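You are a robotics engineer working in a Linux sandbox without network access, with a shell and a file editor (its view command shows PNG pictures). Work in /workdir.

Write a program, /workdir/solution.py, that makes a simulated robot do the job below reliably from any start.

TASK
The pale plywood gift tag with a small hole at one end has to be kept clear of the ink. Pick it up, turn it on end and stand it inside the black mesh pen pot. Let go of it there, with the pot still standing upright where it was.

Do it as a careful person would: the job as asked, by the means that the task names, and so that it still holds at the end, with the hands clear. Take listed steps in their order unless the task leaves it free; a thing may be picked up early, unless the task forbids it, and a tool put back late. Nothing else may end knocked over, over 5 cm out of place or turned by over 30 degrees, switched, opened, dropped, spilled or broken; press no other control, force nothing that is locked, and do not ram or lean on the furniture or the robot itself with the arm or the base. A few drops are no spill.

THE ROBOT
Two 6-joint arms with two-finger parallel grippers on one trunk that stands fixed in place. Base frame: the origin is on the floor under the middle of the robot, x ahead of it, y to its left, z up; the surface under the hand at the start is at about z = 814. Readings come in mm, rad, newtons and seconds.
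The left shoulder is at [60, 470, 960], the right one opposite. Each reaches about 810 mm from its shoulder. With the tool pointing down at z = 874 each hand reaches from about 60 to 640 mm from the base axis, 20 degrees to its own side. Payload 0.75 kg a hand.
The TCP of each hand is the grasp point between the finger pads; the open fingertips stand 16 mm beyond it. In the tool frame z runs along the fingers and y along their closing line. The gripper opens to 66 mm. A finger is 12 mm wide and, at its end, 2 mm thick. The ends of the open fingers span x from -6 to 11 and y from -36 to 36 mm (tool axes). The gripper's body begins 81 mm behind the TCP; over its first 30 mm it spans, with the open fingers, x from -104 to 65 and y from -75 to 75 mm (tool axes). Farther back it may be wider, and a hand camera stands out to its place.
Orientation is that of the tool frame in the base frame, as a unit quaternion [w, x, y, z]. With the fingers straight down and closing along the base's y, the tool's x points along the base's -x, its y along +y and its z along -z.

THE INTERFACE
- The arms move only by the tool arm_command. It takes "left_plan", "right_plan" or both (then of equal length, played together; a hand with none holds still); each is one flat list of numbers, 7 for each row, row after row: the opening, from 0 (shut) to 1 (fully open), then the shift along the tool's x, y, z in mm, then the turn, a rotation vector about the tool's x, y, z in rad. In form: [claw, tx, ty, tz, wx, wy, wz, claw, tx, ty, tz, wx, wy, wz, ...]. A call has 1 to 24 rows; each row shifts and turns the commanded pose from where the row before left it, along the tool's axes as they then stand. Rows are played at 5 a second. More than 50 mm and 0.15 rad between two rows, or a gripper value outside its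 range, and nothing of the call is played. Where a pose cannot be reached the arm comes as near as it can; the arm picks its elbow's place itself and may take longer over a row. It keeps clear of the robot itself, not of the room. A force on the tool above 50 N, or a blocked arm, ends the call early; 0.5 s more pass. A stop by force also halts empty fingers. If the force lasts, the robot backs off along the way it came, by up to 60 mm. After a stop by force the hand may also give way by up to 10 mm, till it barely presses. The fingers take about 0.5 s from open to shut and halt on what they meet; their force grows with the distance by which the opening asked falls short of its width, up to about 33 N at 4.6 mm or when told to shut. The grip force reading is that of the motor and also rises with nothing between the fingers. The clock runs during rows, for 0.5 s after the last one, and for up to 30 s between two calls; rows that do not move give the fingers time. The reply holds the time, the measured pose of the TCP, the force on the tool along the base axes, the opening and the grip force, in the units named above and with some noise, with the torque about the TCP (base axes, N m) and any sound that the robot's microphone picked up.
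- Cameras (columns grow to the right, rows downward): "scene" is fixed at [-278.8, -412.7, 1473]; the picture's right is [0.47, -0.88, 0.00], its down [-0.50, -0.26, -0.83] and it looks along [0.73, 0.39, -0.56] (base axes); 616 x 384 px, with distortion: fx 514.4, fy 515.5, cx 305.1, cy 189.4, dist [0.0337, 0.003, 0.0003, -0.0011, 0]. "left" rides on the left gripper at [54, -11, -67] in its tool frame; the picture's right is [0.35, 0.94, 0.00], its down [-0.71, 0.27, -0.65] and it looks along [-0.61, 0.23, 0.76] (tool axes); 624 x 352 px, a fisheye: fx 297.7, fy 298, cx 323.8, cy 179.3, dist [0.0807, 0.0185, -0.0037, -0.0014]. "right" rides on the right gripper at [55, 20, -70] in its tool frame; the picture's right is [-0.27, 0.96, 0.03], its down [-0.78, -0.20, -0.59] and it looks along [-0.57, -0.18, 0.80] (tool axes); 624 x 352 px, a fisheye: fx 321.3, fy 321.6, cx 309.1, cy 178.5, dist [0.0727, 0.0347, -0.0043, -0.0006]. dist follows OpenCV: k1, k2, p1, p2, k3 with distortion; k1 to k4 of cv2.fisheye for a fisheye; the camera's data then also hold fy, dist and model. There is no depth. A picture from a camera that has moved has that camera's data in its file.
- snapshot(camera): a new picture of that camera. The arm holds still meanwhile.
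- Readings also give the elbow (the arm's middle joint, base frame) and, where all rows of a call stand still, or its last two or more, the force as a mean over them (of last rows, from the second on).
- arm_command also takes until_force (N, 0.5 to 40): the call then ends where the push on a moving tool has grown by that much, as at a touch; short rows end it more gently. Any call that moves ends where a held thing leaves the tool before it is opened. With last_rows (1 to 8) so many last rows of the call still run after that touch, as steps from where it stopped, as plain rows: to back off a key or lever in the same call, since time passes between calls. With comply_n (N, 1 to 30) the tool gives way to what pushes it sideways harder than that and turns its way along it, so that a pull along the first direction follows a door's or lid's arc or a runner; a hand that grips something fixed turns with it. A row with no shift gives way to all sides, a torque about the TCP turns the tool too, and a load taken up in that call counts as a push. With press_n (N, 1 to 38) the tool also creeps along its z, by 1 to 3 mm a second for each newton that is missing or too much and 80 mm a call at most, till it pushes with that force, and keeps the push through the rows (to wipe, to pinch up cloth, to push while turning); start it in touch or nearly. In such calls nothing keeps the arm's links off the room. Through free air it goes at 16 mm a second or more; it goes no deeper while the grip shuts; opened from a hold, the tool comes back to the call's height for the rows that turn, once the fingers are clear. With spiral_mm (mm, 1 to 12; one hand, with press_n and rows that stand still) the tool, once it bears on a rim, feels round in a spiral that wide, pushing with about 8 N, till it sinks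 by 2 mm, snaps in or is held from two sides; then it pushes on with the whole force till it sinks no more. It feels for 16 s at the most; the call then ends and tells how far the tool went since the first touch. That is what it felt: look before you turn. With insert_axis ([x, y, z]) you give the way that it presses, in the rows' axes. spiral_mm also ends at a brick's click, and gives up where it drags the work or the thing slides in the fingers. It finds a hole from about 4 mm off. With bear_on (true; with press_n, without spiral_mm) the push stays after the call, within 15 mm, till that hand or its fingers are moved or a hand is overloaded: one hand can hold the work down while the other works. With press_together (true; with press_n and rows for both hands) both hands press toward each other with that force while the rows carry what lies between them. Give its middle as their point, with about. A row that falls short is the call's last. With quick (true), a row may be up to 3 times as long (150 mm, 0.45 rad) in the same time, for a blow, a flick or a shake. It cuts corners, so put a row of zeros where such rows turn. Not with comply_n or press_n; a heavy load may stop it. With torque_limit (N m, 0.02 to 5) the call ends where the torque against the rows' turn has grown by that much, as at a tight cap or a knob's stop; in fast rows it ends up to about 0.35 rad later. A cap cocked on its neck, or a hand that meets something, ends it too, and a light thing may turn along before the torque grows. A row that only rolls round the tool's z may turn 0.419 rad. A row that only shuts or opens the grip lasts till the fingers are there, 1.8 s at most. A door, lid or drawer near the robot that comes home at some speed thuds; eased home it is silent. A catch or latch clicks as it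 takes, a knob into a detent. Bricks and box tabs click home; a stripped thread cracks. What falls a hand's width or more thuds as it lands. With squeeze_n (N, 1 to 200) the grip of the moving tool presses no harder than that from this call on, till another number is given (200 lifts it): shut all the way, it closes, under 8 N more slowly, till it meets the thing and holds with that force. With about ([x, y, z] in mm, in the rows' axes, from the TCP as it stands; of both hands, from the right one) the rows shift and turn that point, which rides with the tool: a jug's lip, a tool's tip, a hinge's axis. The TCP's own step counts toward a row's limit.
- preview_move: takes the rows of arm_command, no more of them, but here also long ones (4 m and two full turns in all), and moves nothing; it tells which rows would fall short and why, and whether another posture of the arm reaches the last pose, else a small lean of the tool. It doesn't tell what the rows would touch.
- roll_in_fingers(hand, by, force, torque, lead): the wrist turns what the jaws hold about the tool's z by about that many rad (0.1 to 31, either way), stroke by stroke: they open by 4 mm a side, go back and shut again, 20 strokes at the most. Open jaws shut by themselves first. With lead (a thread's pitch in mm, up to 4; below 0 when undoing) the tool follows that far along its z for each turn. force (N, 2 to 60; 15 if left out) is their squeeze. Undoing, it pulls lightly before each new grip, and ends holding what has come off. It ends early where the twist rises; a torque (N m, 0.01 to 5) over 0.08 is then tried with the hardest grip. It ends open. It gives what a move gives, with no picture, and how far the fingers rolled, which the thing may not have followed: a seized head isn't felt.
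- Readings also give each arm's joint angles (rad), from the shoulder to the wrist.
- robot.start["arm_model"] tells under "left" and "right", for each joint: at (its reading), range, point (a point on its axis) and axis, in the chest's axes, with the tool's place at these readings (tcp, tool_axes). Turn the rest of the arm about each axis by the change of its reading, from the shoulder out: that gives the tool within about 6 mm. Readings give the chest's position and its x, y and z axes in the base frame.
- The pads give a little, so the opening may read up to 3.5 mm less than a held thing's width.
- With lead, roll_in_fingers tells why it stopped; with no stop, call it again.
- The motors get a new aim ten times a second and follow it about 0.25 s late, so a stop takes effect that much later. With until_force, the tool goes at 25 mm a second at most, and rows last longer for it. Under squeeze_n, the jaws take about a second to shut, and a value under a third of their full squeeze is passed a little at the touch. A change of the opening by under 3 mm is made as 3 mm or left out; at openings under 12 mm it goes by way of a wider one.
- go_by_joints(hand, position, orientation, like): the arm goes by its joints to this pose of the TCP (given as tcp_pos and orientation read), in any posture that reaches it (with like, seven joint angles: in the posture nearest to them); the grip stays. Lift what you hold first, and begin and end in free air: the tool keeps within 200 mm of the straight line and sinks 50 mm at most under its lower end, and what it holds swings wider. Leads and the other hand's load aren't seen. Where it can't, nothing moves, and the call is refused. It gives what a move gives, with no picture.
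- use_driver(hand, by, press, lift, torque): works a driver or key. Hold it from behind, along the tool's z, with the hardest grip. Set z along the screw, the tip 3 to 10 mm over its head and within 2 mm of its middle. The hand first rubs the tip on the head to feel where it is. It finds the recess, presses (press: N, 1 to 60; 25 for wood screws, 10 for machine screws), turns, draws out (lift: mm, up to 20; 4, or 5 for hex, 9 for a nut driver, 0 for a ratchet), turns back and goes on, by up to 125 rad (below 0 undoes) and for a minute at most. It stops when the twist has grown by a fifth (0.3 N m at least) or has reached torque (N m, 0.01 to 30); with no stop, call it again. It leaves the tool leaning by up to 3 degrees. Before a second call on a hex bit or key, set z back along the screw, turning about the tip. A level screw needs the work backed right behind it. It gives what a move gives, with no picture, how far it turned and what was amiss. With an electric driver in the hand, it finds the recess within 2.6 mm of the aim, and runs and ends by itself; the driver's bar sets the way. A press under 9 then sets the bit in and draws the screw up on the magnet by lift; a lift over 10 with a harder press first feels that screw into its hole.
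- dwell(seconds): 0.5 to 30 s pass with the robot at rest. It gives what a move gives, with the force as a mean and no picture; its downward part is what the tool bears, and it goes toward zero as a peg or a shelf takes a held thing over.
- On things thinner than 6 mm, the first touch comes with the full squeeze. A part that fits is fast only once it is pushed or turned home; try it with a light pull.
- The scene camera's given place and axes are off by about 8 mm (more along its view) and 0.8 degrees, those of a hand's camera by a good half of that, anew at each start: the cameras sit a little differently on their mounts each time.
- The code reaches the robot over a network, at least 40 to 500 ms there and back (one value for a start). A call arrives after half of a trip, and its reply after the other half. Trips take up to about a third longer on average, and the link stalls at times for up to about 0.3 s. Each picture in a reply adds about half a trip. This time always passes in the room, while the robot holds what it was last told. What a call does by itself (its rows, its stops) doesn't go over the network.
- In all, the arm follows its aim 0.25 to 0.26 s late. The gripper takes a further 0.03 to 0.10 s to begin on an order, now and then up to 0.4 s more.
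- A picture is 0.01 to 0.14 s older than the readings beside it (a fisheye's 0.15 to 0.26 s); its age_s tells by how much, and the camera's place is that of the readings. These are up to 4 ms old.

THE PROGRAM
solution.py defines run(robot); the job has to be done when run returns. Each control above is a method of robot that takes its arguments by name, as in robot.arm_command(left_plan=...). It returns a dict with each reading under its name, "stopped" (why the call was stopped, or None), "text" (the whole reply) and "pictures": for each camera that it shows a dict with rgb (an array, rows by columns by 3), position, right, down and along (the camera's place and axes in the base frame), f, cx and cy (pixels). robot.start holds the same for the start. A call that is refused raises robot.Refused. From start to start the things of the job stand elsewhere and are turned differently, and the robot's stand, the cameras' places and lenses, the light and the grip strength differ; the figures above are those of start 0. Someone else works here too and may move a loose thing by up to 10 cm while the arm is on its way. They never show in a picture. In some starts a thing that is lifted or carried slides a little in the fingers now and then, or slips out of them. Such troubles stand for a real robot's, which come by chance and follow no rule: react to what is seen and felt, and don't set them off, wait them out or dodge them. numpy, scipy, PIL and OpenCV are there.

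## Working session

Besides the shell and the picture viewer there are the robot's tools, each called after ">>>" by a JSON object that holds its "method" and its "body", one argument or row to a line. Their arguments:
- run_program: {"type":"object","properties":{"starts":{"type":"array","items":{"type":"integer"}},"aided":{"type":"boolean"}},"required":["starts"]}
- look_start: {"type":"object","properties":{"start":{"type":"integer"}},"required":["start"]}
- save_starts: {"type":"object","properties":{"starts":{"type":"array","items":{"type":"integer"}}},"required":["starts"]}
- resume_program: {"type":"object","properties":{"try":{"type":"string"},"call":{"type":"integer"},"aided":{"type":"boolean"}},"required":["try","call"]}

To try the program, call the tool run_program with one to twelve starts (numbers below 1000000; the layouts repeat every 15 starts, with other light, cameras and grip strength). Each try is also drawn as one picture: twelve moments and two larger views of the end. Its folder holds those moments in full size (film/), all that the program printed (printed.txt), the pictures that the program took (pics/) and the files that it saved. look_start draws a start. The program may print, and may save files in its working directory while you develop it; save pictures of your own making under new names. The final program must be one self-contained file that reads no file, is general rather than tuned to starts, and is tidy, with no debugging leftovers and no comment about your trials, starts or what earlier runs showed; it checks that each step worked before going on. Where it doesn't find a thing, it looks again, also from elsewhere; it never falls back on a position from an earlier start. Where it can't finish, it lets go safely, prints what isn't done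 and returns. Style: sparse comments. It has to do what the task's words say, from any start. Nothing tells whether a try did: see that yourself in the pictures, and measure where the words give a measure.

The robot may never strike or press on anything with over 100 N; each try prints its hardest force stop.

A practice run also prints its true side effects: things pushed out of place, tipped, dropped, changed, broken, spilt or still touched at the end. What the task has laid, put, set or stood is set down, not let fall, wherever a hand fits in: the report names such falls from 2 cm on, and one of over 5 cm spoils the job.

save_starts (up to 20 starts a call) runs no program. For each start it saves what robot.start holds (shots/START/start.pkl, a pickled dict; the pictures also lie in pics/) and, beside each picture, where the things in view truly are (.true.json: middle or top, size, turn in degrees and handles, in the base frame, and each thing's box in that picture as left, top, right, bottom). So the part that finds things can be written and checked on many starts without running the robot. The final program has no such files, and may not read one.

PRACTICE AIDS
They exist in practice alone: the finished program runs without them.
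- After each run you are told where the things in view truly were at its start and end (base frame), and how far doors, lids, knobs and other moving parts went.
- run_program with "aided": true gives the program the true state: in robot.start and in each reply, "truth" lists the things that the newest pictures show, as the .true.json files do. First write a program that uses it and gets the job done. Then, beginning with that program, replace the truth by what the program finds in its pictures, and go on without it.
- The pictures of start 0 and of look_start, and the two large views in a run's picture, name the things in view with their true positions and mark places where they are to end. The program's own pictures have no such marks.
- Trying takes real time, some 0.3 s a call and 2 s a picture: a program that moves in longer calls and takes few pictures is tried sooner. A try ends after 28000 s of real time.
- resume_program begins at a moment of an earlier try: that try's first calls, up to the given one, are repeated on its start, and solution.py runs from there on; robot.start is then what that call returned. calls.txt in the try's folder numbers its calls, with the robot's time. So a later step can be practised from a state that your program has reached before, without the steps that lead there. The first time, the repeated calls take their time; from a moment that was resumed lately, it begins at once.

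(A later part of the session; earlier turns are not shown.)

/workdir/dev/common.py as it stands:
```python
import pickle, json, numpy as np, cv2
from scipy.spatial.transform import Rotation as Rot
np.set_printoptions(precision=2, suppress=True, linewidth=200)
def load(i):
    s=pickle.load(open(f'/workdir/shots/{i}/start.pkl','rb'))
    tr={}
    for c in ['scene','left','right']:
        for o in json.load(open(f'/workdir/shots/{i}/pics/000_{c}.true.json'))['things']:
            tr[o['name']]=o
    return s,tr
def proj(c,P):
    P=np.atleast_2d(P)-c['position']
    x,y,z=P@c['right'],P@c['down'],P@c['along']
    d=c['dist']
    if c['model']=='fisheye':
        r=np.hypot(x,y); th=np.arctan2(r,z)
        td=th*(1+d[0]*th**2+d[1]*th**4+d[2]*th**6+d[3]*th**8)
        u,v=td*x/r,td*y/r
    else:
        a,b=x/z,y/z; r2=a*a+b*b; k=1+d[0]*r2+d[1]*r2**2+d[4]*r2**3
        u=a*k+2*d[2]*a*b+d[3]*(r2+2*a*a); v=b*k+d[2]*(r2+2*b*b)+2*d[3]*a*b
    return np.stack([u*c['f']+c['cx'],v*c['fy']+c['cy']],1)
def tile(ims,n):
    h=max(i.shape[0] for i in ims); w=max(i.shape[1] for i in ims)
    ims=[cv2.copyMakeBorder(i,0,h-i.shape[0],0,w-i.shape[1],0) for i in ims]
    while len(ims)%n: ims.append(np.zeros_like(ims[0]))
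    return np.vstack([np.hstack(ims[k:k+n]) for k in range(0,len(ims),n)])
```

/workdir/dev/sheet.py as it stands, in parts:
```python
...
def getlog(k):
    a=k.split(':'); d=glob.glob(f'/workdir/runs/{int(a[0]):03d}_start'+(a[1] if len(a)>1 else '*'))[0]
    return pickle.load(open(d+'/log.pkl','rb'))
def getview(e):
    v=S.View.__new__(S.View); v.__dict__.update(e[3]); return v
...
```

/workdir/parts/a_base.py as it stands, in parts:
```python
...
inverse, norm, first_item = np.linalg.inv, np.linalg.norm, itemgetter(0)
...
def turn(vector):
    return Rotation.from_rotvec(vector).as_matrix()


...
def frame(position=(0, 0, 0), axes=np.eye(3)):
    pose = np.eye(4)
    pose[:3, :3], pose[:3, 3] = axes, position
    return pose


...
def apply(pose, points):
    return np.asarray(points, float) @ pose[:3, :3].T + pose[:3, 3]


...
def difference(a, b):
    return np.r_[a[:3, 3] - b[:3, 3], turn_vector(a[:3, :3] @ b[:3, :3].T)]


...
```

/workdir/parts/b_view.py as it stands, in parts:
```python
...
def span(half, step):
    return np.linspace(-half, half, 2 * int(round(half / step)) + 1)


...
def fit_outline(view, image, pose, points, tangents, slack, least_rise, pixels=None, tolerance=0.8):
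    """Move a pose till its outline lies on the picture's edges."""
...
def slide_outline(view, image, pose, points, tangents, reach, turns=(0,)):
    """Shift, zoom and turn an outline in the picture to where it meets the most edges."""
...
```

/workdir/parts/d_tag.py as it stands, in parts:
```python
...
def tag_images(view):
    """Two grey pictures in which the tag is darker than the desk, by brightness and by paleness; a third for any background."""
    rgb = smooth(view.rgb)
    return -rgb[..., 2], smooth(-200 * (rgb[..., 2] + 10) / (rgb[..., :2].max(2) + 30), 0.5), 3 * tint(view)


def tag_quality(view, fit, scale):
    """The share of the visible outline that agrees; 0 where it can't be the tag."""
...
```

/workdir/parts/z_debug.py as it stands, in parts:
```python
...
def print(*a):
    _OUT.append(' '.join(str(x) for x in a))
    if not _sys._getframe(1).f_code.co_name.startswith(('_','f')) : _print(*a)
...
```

View /workdir/pics/sheet.png

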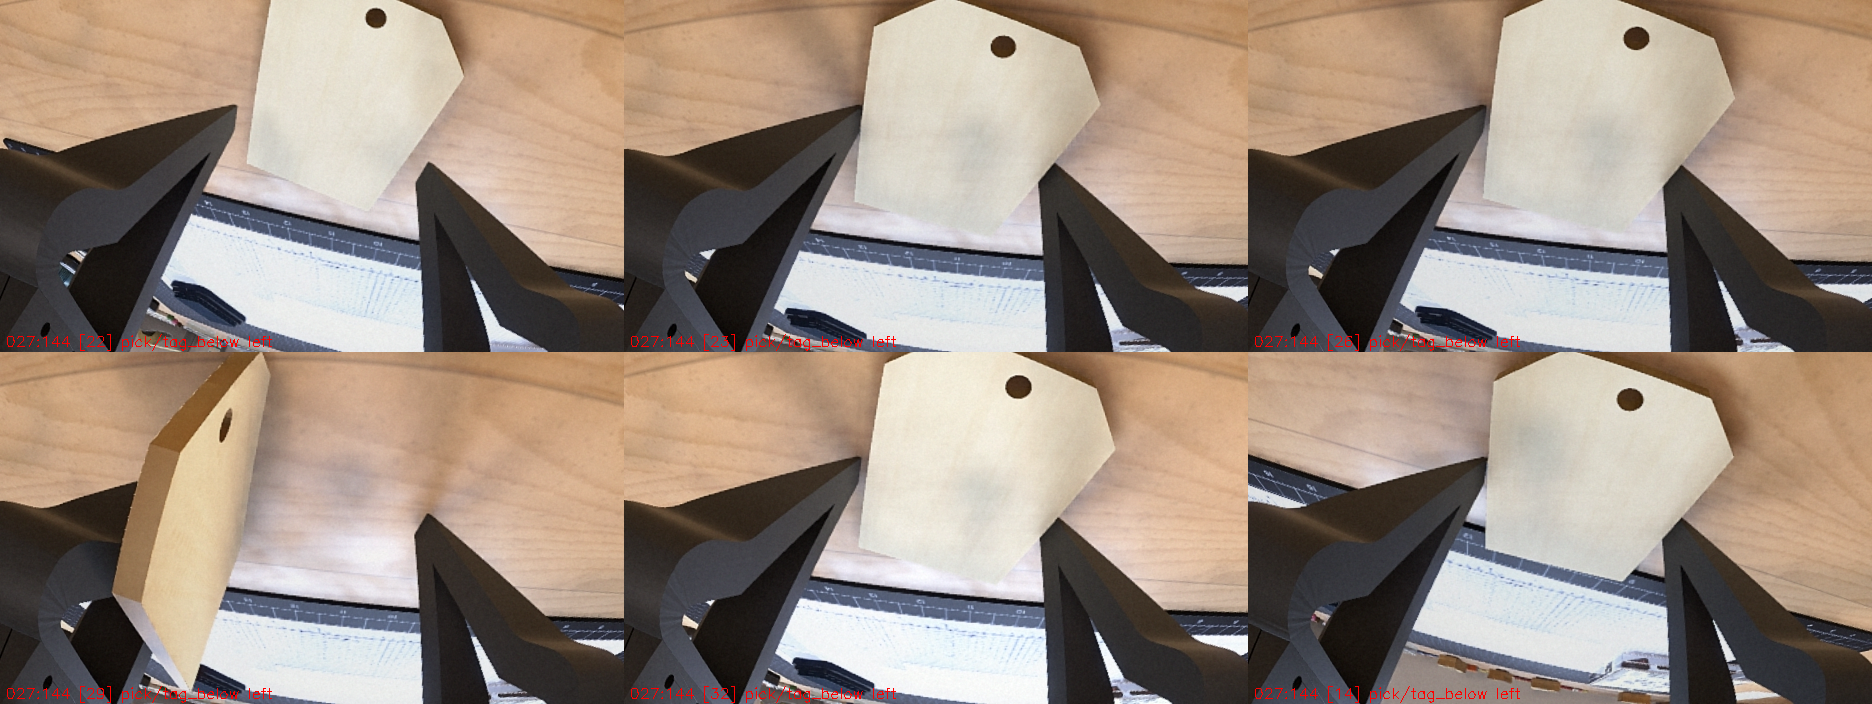

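View /workdir/pics/ends.png

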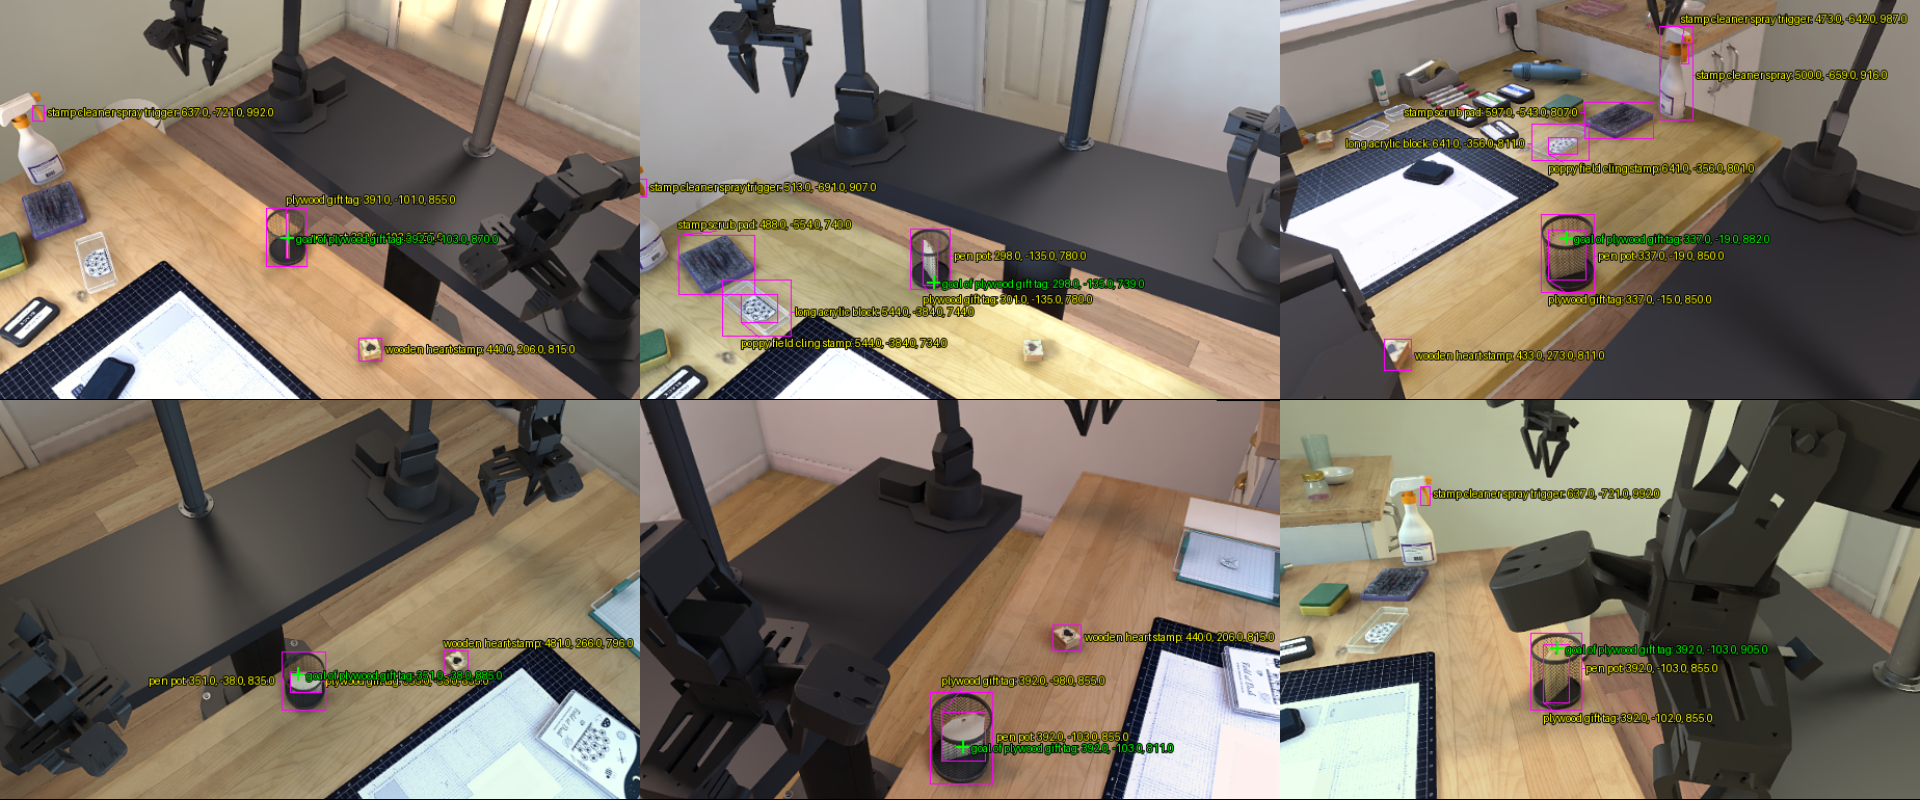

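```bash
cd /workdir/dev && cat > t7.py <<'E'
from sheet import *
for k,ii in (('27:144',(22,23,26,29,32)),('26:137',(8,))):
  L=getlog(k)
  for i in ii:
    e=L[i]; v=getview(e); x=e[4]; sc=x[32]
    pose=S.frame(x[24:27]+[0,0,x[34]+4*sc],S.turn(x[27]*S.UP))
    for im in S.tag_images(v):
        P=S.TAG_POINTS*sc
        px=S.slide_outline(v,im,pose,P,S.TAG_TANGENTS,66,S.span(.1,.05))
        f=S.fit_outline(v,im,pose,P,S.TAG_TANGENTS,[60,60,60,.05,.05,.3],4,px)
        T=S.inverse(f.pose)@e[5]['left'][0]
        print(i,round(S.tag_quality(v,f,sc),2),np.bincount(S.TAG_SIDES,f.agrees,6),f.visible.sum(),S.difference(f.pose,pose)*[1,1,1,57,57,57],S.apply(T,S.TIP+np.outer([1,-1],[0,33,0])).ravel())
E
python3 t7.py
```

```text
22 0.93 [24.  6.  3.  0. 26. 16.] 81 [ 0.9  1.3 -0.4  0.4  0.6  0.1] [ -0.4 -35.3   9.8  -0.4  30.   19.4]
22 0.68 [16.  6.  3.  0. 26.  4.] 81 [ 0.8  1.3 -0.2  0.6  0.5  0.1] [ -0.6 -35.4   9.4  -0.6  29.9  19.3]
22 0.84 [23.  6.  3.  0. 26. 10.] 81 [ 0.8  1.4 -0.2  0.4  0.6  0.1] [ -0.6 -35.3   9.7  -0.6  30.   19.2]
23 0.54 [ 2.  5.  2.  0. 16. 20.] 83 [ 2.5 -1.4  5.3 -8.7 -5.1  0.7] [  0.  -32.2  -4.1   1.   33.2 -13.1]
23 0.0 [ 0.  3.  3.  4.  3. 20.] 81 [ 1.1 -2.2  6.3 -7.  -5.3  3.7] [ -2.8 -33.1  -6.2   1.6  32.4 -13.1]
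23 0.8 [18.  6.  9.  5. 20.  7.] 81 [ 1.6 -3.1  0.3  0.3  0.5 -0.6] [ -0.5 -33.3  -3.4  -1.5  32.7  -3.6]
26 0.6 [ 2.  6.  2.  0. 19. 20.] 82 [ 2.3 -2.2  4.9 -8.9 -5.1  0.7] [ -3.3 -30.8  -4.9  -1.7  34.6 -13.9]
26 0.57 [ 0.  6.  5.  0. 16. 20.] 82 [ 2.1 -2.2  5.1 -8.8 -5.4  0.8] [ -3.5 -30.8  -5.2  -1.8  34.6 -14. ]
26 0.0 [ 0.  1.  2.  0. 19. 20.] 82 [-0.  -0.7  9.2 -8.1 -1.5  0.3] [ -5.8 -30.4  -9.2  -5.1  34.9 -18.3]
29 0.0 [ 0.  1.  1.  1.  6. 20.] 80 [ 0.   5.2  8.  -5.2 -3.5  6.7] [ -6.6 -21.5  -9.9   0.4  43.9 -14.9]
29 0.0 [ 2.  0.  0.  0. 14. 20.] 84 [ 4.4  0.4 19.9 -9.3 -0.2 -6.4] [  4.2 -28.2 -18.7  -3.9  36.4 -29.4]
29 0.0 [ 3.  0.  0.  0.  5. 20.] 87 [ 13.6  -4.4   3.9 -13.4 -15.8  -4.8] [ 13.6 -27.3   1.6   9.1  37.4 -10.7]
32 0.0 [ 3.  0.  1.  0. 19. 20.] 87 [ 3.5 -3.3  5.9 -9.5 -2.5  0.6] [ -1.8 -30.7  -4.6  -1.9  34.5 -14.5]
32 0.58 [ 1.  6.  3.  0. 17. 20.] 81 [ 1.1 -2.7  6.2 -9.8 -4.1  0.8] [ -4.1 -30.7  -5.2  -4.   34.5 -15.1]
32 0.81 [17.  6.  6.  1. 26.  8.] 79 [ 0.4 -4.5  0.3  0.1  0.5 -0.2] [ -4.6 -31.6  -3.4  -6.2  34.4  -3.2]
8 0.0 [3. 0. 0. 0. 1. 3.] 60 [11.1  6.2 -9.4  5.3  0.  -0.9] [-10.1 -37.7   9.1 -12.   28.1   4.1]
8 0.0 [0. 0. 0. 0. 0. 3.] 59 [-0.4  3.3 -4.8 -0.  -0.   0.8] [ -0.4 -41.6   0.9  -0.2  24.4   1.1]
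8 0.0 [26.  1.  1.  0.  1.  5.] 86 [ -1.8 -12.7 -15.3   0.4  12.3  -6. ] [ 10.1 -25.9  16.5   3.1  39.2   8.3]
```

```bash
cd /workdir && cat build.sh && wc -l parts/* && cat parts/j_job.py
```

```text
#!/bin/bash
cd /workdir/parts; if [ "$1" = final ]; then cat [a-k]_*.py > ../solution.py; else cat [a-k]_*.py z_debug.py > ../solution.py; fi; python3 -m py_compile ../solution.py
   75 parts/a_base.py
  125 parts/b_view.py
   40 parts/c_fingers.py
  162 parts/d_tag.py
   75 parts/e_pot.py
  116 parts/f_arm.py
   88 parts/g_belief.py
  281 parts/h_plan.py
  141 parts/i_rig.py
  327 parts/j_job.py
   46 parts/x_exp2.py
   87 parts/z_debug.py
 1563 total
ATTEMPTS = 12
EMPTY_GAP = 1.2
SWEEP = [(400, 0), (400, -200), (400, 200), (550, -100), (550, 100), (270, -100), (270, 100)]


class Job(Rig):
    plan = None
    handed_over = False
    tag_confirmed = pot_confirmed = False  # lost from a close view, then found again at the same place

    def spot(self, thing, view, search=True):
        """Find a thing on the desk in a view; returns its pose as that view has it, or None."""
        belief, fit = self.belief, None
        pose, scale = belief.pose(thing), belief.scale(thing)
        for searching in (False, True) if search else (False,):
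            if searching:
                rough = belief.spread(belief.DESK) > 8
                zooms = np.geomspace(0.75, 1.33, 11) if rough else np.array([0.9, 0.95, 1, 1.05, 1.1])
                if thing == "tag":
                    fit = search_tag(view, pose[2, 3], scale, zooms)
                else:
                    fit = search_pot(view, belief.desk, scale, zooms)
            elif thing in belief.known:
                reach = np.clip(6000 / norm(pose[:3, 3] - view.pose[:3, 3]), 20, 70)
                fit = track_tag(view, pose, scale, reach) if thing == "tag" else track_pot(view, pose[:3, 3], scale, reach)
            if fit:
                seen = inverse(view.pose) @ fit.pose
                if belief.update(thing, view, fit):
                    seen[:3, 3] *= belief.scale(thing) / scale
                    return view.pose @ seen
        return None

    def look_at(self, arm, target, distances=(330, 290, 370), slopes=(0.9, 0.75, 1.05, 0.6), swing=0.0):
        bearings = bearing(target - arm.shoulder) + swing + np.array([0, 0.35, -0.35, 0.7, -0.7])
        q = self.planner.lookout(arm, target, distances, slopes, bearings)
        if q is not None:
            self.travel(arm, q)
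        return self.view(arm.name, calibrate=True)

    def find(self, thing, arms):
        """Look for a thing where it was last seen, and then over the whole desk."""
        belief = self.belief
        places = [belief.pose(thing)[:2, 3]] if thing in belief.known else []
        for place in places + SWEEP:
            for arm in arms:
                view = self.look_at(arm, np.r_[place, belief.desk + 30])
                if self.spot(thing, view) is not None:
                    return arm, view
        if self.planner.free_spot is None:
            belief.reset()
        raise Setback(f"the {thing} wasn't found")

    def survey(self):
        """Find both things, and tell on which sides of the tag something lies close.

        Seeing them from both hands also shows the errors of the arms.
        """
        view = self.view("scene")
        for thing in ("tag", "pot"):
            self.spot(thing, view)
        for arm in self.arms.values():
            if not arm.anchored:
                self.rest(arm)
        for thing, other in (("pot", "tag"), ("tag", "pot")):
            arm, first = self.find(thing, list(self.arms.values()))
            self.spot(other, first, search=False)
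            second = self.look_at(self.planner.other(arm), np.r_[self.belief.pose(thing)[:2, 3], self.belief.desk + 30])
            self.spot(thing, second)
            self.spot(other, second, search=False)
        edges = [clutter(view, self.belief.pose("tag"), self.belief.scale("tag")) for view in (first, second)]
        return np.prod(edges, axis=0) > 0.011

    def slide(self, arm, start, shift, q):
        """Push the tag along the desk by its edge."""
        self.rest(self.planner.other(arm))
        self.grip(arm, 3)
        self.travel(arm, q)
        self.settle(arm, shifted(start, 20 * UP), within=4)
        expected = self.belief.pose("tag")
        self.check_unmoved(self.spot("tag", self.view("scene")), expected)
        self.move(arm, shifted(start, -5 * UP), pace=4, touching=True)
        down = shifted(self.belief.tool(arm), -2 * UP)
        self.move(arm, shifted(down, shift), pace=6, touching=True, start=down)
        self.recover()

    def prepare(self):
        for strokes_left in (2, 1, 0):
            before = self.belief.pose("tag")
            crowded = self.survey()
            tag = self.belief.pose("tag")
            self.tag_confirmed = norm(difference(tag, before)[:3]) < 10
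            if self.planner.free_spot is None:
                self.planner.free_spot = tag[:3, 3]
            self.plan, stroke = self.planner.choose(crowded)
            if not (stroke and strokes_left):
                break
            self.slide(*stroke)
        if self.plan is None:
            raise Setback("the tag can't be reached where it lies")

    def recover(self):
        """Lift the hands out of whatever they were doing, and open those that hold nothing."""
        tools = {arm: self.belief.tool(arm) for arm in self.arms.values()}
        meeting = norm(np.subtract(*tools.values())[:3, 3]) < 130
        for arm, tool in tools.items():
            if arm.gap < EMPTY_GAP:
                arm.load = None
            rise = self.belief.pose("pot")[2, 3] + 20 - apply(tool, front_points(arm))[:, 2].min()
            if meeting and self.plan:
                rise = 70 * (arm is self.plan.taker)
            if arm.load is None and arm.opening == 0:
                self.grip(arm, arm.gap + 10)
            self.lift(arm, rise)
        for arm in tools:
            if arm.load is None and arm.opening < 1:
                self.grip(arm, FULL_GAP)

    def landing(self, plan):
        """Tool poses in the tag's frame that bring the fingertips down beside it.

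        A tag nearly as wide as the opening is met by one finger first, which nudges it while the other comes down.
        """
        tag, spare = self.belief.pose("tag"), (FULL_GAP - TAG_WIDTH * self.belief.scale("tag")) / 2
        options = []
        for side in (-1, 1) if spare < 3 else ():
            aside, axes = np.array([0.0, side, 0.0]), turn([-0.14 * side, 0, 0])
            pivot = apply(plan.grasp, TIP) + FULL_GAP / 2 * aside
            tilted = frame(pivot - axes @ pivot, axes) @ plan.grasp
            poses = [shifted(tilted, 3 * aside), shifted(tilted, -(spare + 8) * aside), shifted(plan.grasp, -(spare + 10) * aside)]
            room = min(self.planner.room(tag @ pose) for pose in poses)
            reach = norm(apply(tag @ tilted, [0, 0, -WRIST]) - plan.giver.shoulder)
            if room > 6 and reach < 595:
                options.append((reach / 10 - min(room, 20), poses))
        return min(options, key=first_item)[1] if options else [plan.grasp]

    def check_unmoved(self, tag, expected):
        if tag is not None and norm(difference(tag, expected) * [1, 1, 0, 0, 0, 80]) > 22:
            raise Setback("the tag has moved")

    def tag_below(self, arm, expected, needed=True):
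        """The lying tag's pose from close by, levelled, and whether both fingertips are down beside it."""
        tag = self.spot("tag", self.view(arm.name), search=False)
        self.check_unmoved(tag, expected)
        if tag is None:
            if needed and not self.tag_confirmed:
                raise Setback("the tag isn't seen where it was")
            return expected, self.tag_confirmed
        tips = apply(inverse(tag) @ self.belief.tool(arm), TIP + np.outer([1, -1], [0, FULL_GAP / 2, 0]))
        return frame(tag[:3, 3], turn(bearing(tag[:3, 0]) * UP)), tips[:, 2].max() < -1

    def pick(self, plan):
        arm, belief = plan.giver, self.belief
        self.rest(plan.taker)
        tag = belief.pose("tag")
        self.travel(arm, arm.solve(hovering(tag @ plan.grasp, 90), plan.grasp_joints)[0])
        self.settle(arm, hovering(tag @ plan.grasp, 65), within=4)
        tag, _ = self.tag_below(arm, tag)
        landing = self.landing(plan)
        for depth in (6, 7, 8.5, 10):
            for height in (30, 11):
                self.settle(arm, shifted(tag @ landing[0], height * UP), within=4)
                tag, _ = self.tag_below(arm, tag)
            pressed = [shifted(tag @ pose, -depth * UP) for pose in landing]
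            for start, goal in zip([None] + pressed, pressed):
                self.move(arm, goal, pace=3 if start is None else 1.5, touching=True, start=start)
            tag, down = self.tag_below(arm, tag, needed=False)
            if down:
                break
            self.lift(arm, 50)
        else:
            raise Setback("the fingers didn't come down beside the tag")
        self.grip(arm, 0)
        if abs(arm.gap - TAG_WIDTH * belief.scale("tag")) > 8:
            raise Setback("the fingers missed the tag's edges")
        arm.load = inverse(plan.grasp)
        self.lift(arm, 40)
        self.check_hold(arm)

    def check_hold(self, arm):
        if arm.gap < EMPTY_GAP:
            arm.load = None
            raise Setback("the tag isn't in the hand")

    def held_tag(self, view, arm):
        """Measure how the tag sits in a hand; returns its pose."""
        tool = self.belief.tool(arm)
        for reach in (12, 24):
            tag = track_held_tag(view, tool @ arm.load, self.belief.scale("tag"), reach)
            if tag is not None:
                arm.load = inverse(tool) @ tag
                break
        if arm is self.plan.taker:
            arm.load[:3, :3] = axes_from(arm.load[:3, 0], [0, arm.load[1, 2], 0])
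        return tool @ arm.load

    def hand_over(self, plan):
        giver, taker, belief = plan.giver, plan.taker, self.belief
        self.travel(giver, plan.giver_joints)
        self.check_hold(giver)
        goal = self.held_tag(self.view(giver.name), giver) @ plan.upright @ plan.pinch
        self.travel(taker, taker.solve(shifted(goal, 80 * UP), REST)[0])
        self.move(taker, shifted(goal, 40 * UP))
        self.settle(taker, self.held_tag(self.view(giver.name), giver) @ plan.upright @ plan.pinch)
        self.check_hold(giver)
        self.grip(taker, 0)
        self.check_hold(taker)
        tag = self.held_tag(self.view(giver.name), giver)
        giver.load, taker.load, self.handed_over = None, inverse(belief.tool(taker)) @ tag, True
        self.grip(giver, FULL_GAP)
        self.move(giver, shifted(belief.tool(giver), DRAW_BACK * tag[:3, 2]), pace=8)
        self.check_hold(taker)
        self.held_tag(self.view(giver.name), taker)
        home = unit((taker.shoulder - tag[:3, 3]) * LEVEL)
        self.move(taker, shifted(belief.tool(taker), 30 * UP + 40 * home - 25 * tag[:3, 2]))

    def watch_pot(self, eye, above):
        """Turn the free hand's camera on the pot and on the face of the tag above it."""
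        rim = self.belief.pose("pot")[:3, 3]
        normal = above[:3, 1] * np.sign(above[:3, 1] @ (rim - eye.shoulder))
        return self.look_at(eye, rim - 10 * UP, (300, 340, 380), (0.65, 0.8, 0.5), bearing(normal) - bearing(rim - eye.shoulder))

    def pot_below(self, plan, view, expected):
        """The middle of the pot's rim, if it still stands under the tag."""
        pot = self.spot("pot", view)
        if pot is None and not self.pot_confirmed:
            self.rest(plan.taker)
            self.find("pot", [plan.giver])
            self.pot_confirmed = norm(self.belief.pose("pot")[:3, 3] - expected) < 8
            raise Setback("the pot wasn't seen under the tag")
        rim = expected if pot is None else pot[:3, 3]
        if norm(rim - expected) > 20:
            raise Setback("the pot has moved")
        return rim

    def insert(self, plan):
        eye, arm, belief = plan.giver, plan.taker, self.belief
        self.rest(eye)
        pinch = inverse(arm.load @ plan.upright)
        _, above, q = self.planner.over_pot(arm, pinch)
        if above is None:
            self.find("pot", [eye])
            raise Setback("the pot can't be reached")
        self.travel(arm, arm.solve(shifted(above @ pinch, 15 * UP), q)[0])
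        self.move(arm, above @ pinch)
        self.check_hold(arm)
        half, depth = TAG_LENGTH / 2 * belief.scale("tag"), (POT_HEIGHT - POT_FLOOR) * belief.scale("pot")
        rim = belief.pose("pot")[:3, 3]
        for stage, height in enumerate((10, -25, -depth - 5)):
            if stage < 2:
                view = self.view(eye.name) if stage else self.watch_pot(eye, above)
                rim = self.pot_below(plan, view, rim)
                self.held_tag(view, arm)
            goal = frame(rim + (half + height) * UP, above[:3, :3]) @ inverse(arm.load @ plan.upright)
            self.move(arm, goal, pace=6, touching=height < 0)
            self.check_hold(arm)
            if belief.tool(arm)[2, 3] - goal[2, 3] > 17:
                raise Setback("the tag caught on the pot")
        self.grip(arm, 10)
        arm.load = None
        self.lift(arm, 70, pace=6)
        self.rest(arm)

    def tag_in_pot(self):
        """Look down into the upright pot."""
        for arm in sorted(self.arms.values(), key=lambda arm: -arm.gap):
            if "pot" not in self.belief.known:
                self.find("pot", [arm])
            if arm.opening < 1:
                self.grip(arm, FULL_GAP)
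            self.rest(self.planner.other(arm))
            view = self.look_at(arm, self.belief.pose("pot")[:3, 3] - 30 * UP, (270, 310, 240), (1.25, 1.15, 1.35, 1.05))
            pot = self.spot("pot", view)
            if pot is not None and pale_share(view, pot, self.belief.scale("pot")) > 0.08:
                return True
        return False

    def attempt(self):
        """Take the job up from whatever state it is in."""
        self.recover()
        if all(arm.load is None for arm in self.arms.values()):
            if self.handed_over and self.tag_in_pot():
                return
            self.prepare()
            self.pick(self.plan)
        if self.plan.giver.load is not None:
            self.hand_over(self.plan)
        self.insert(self.plan)
        if not self.tag_in_pot():
            raise Setback("the tag isn't seen standing in the upright pot")

    def put_back(self, arm):
        """Set a held tag down where it was taken from."""
        tag = self.belief.pose("tag")
        if arm is self.plan.taker:
            middle = np.r_[tag[:2, 3], self.belief.desk + TAG_LENGTH / 2 * self.belief.scale("tag")]
            tag = frame(middle, turn(bearing(middle - arm.shoulder) * UP)) @ inverse(self.plan.upright)
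        tool = tag @ inverse(arm.load)
        self.rest(self.planner.other(arm))
        self.travel(arm, arm.solve(shifted(tool, 70 * UP), REST)[0])
        self.move(arm, shifted(tool, -4 * UP), pace=5, touching=True)
        self.grip(arm, arm.gap + 10)
        arm.load = None
        self.lift(arm, 70)

    def withdraw(self):
        for arm in sorted(self.arms.values(), key=lambda arm: arm.load is None):
            try:
                self.recover()
                if arm.load is not None:
                    self.put_back(arm)
                self.rest(arm)
            except (Setback, self.robot.Refused) as trouble:
                print(f"The {arm.name} hand couldn't be withdrawn: {trouble}")


def run(robot):
    job = Job(robot)
    for _ in range(ATTEMPTS):
        try:
            job.attempt()
            print("The tag stands in the pen pot.")
            break
        except (Setback, robot.Refused) as trouble:
            print("Setback:", trouble)
    else:
        print("Not done: the tag isn't known to stand in the pen pot.")
    job.withdraw()
```

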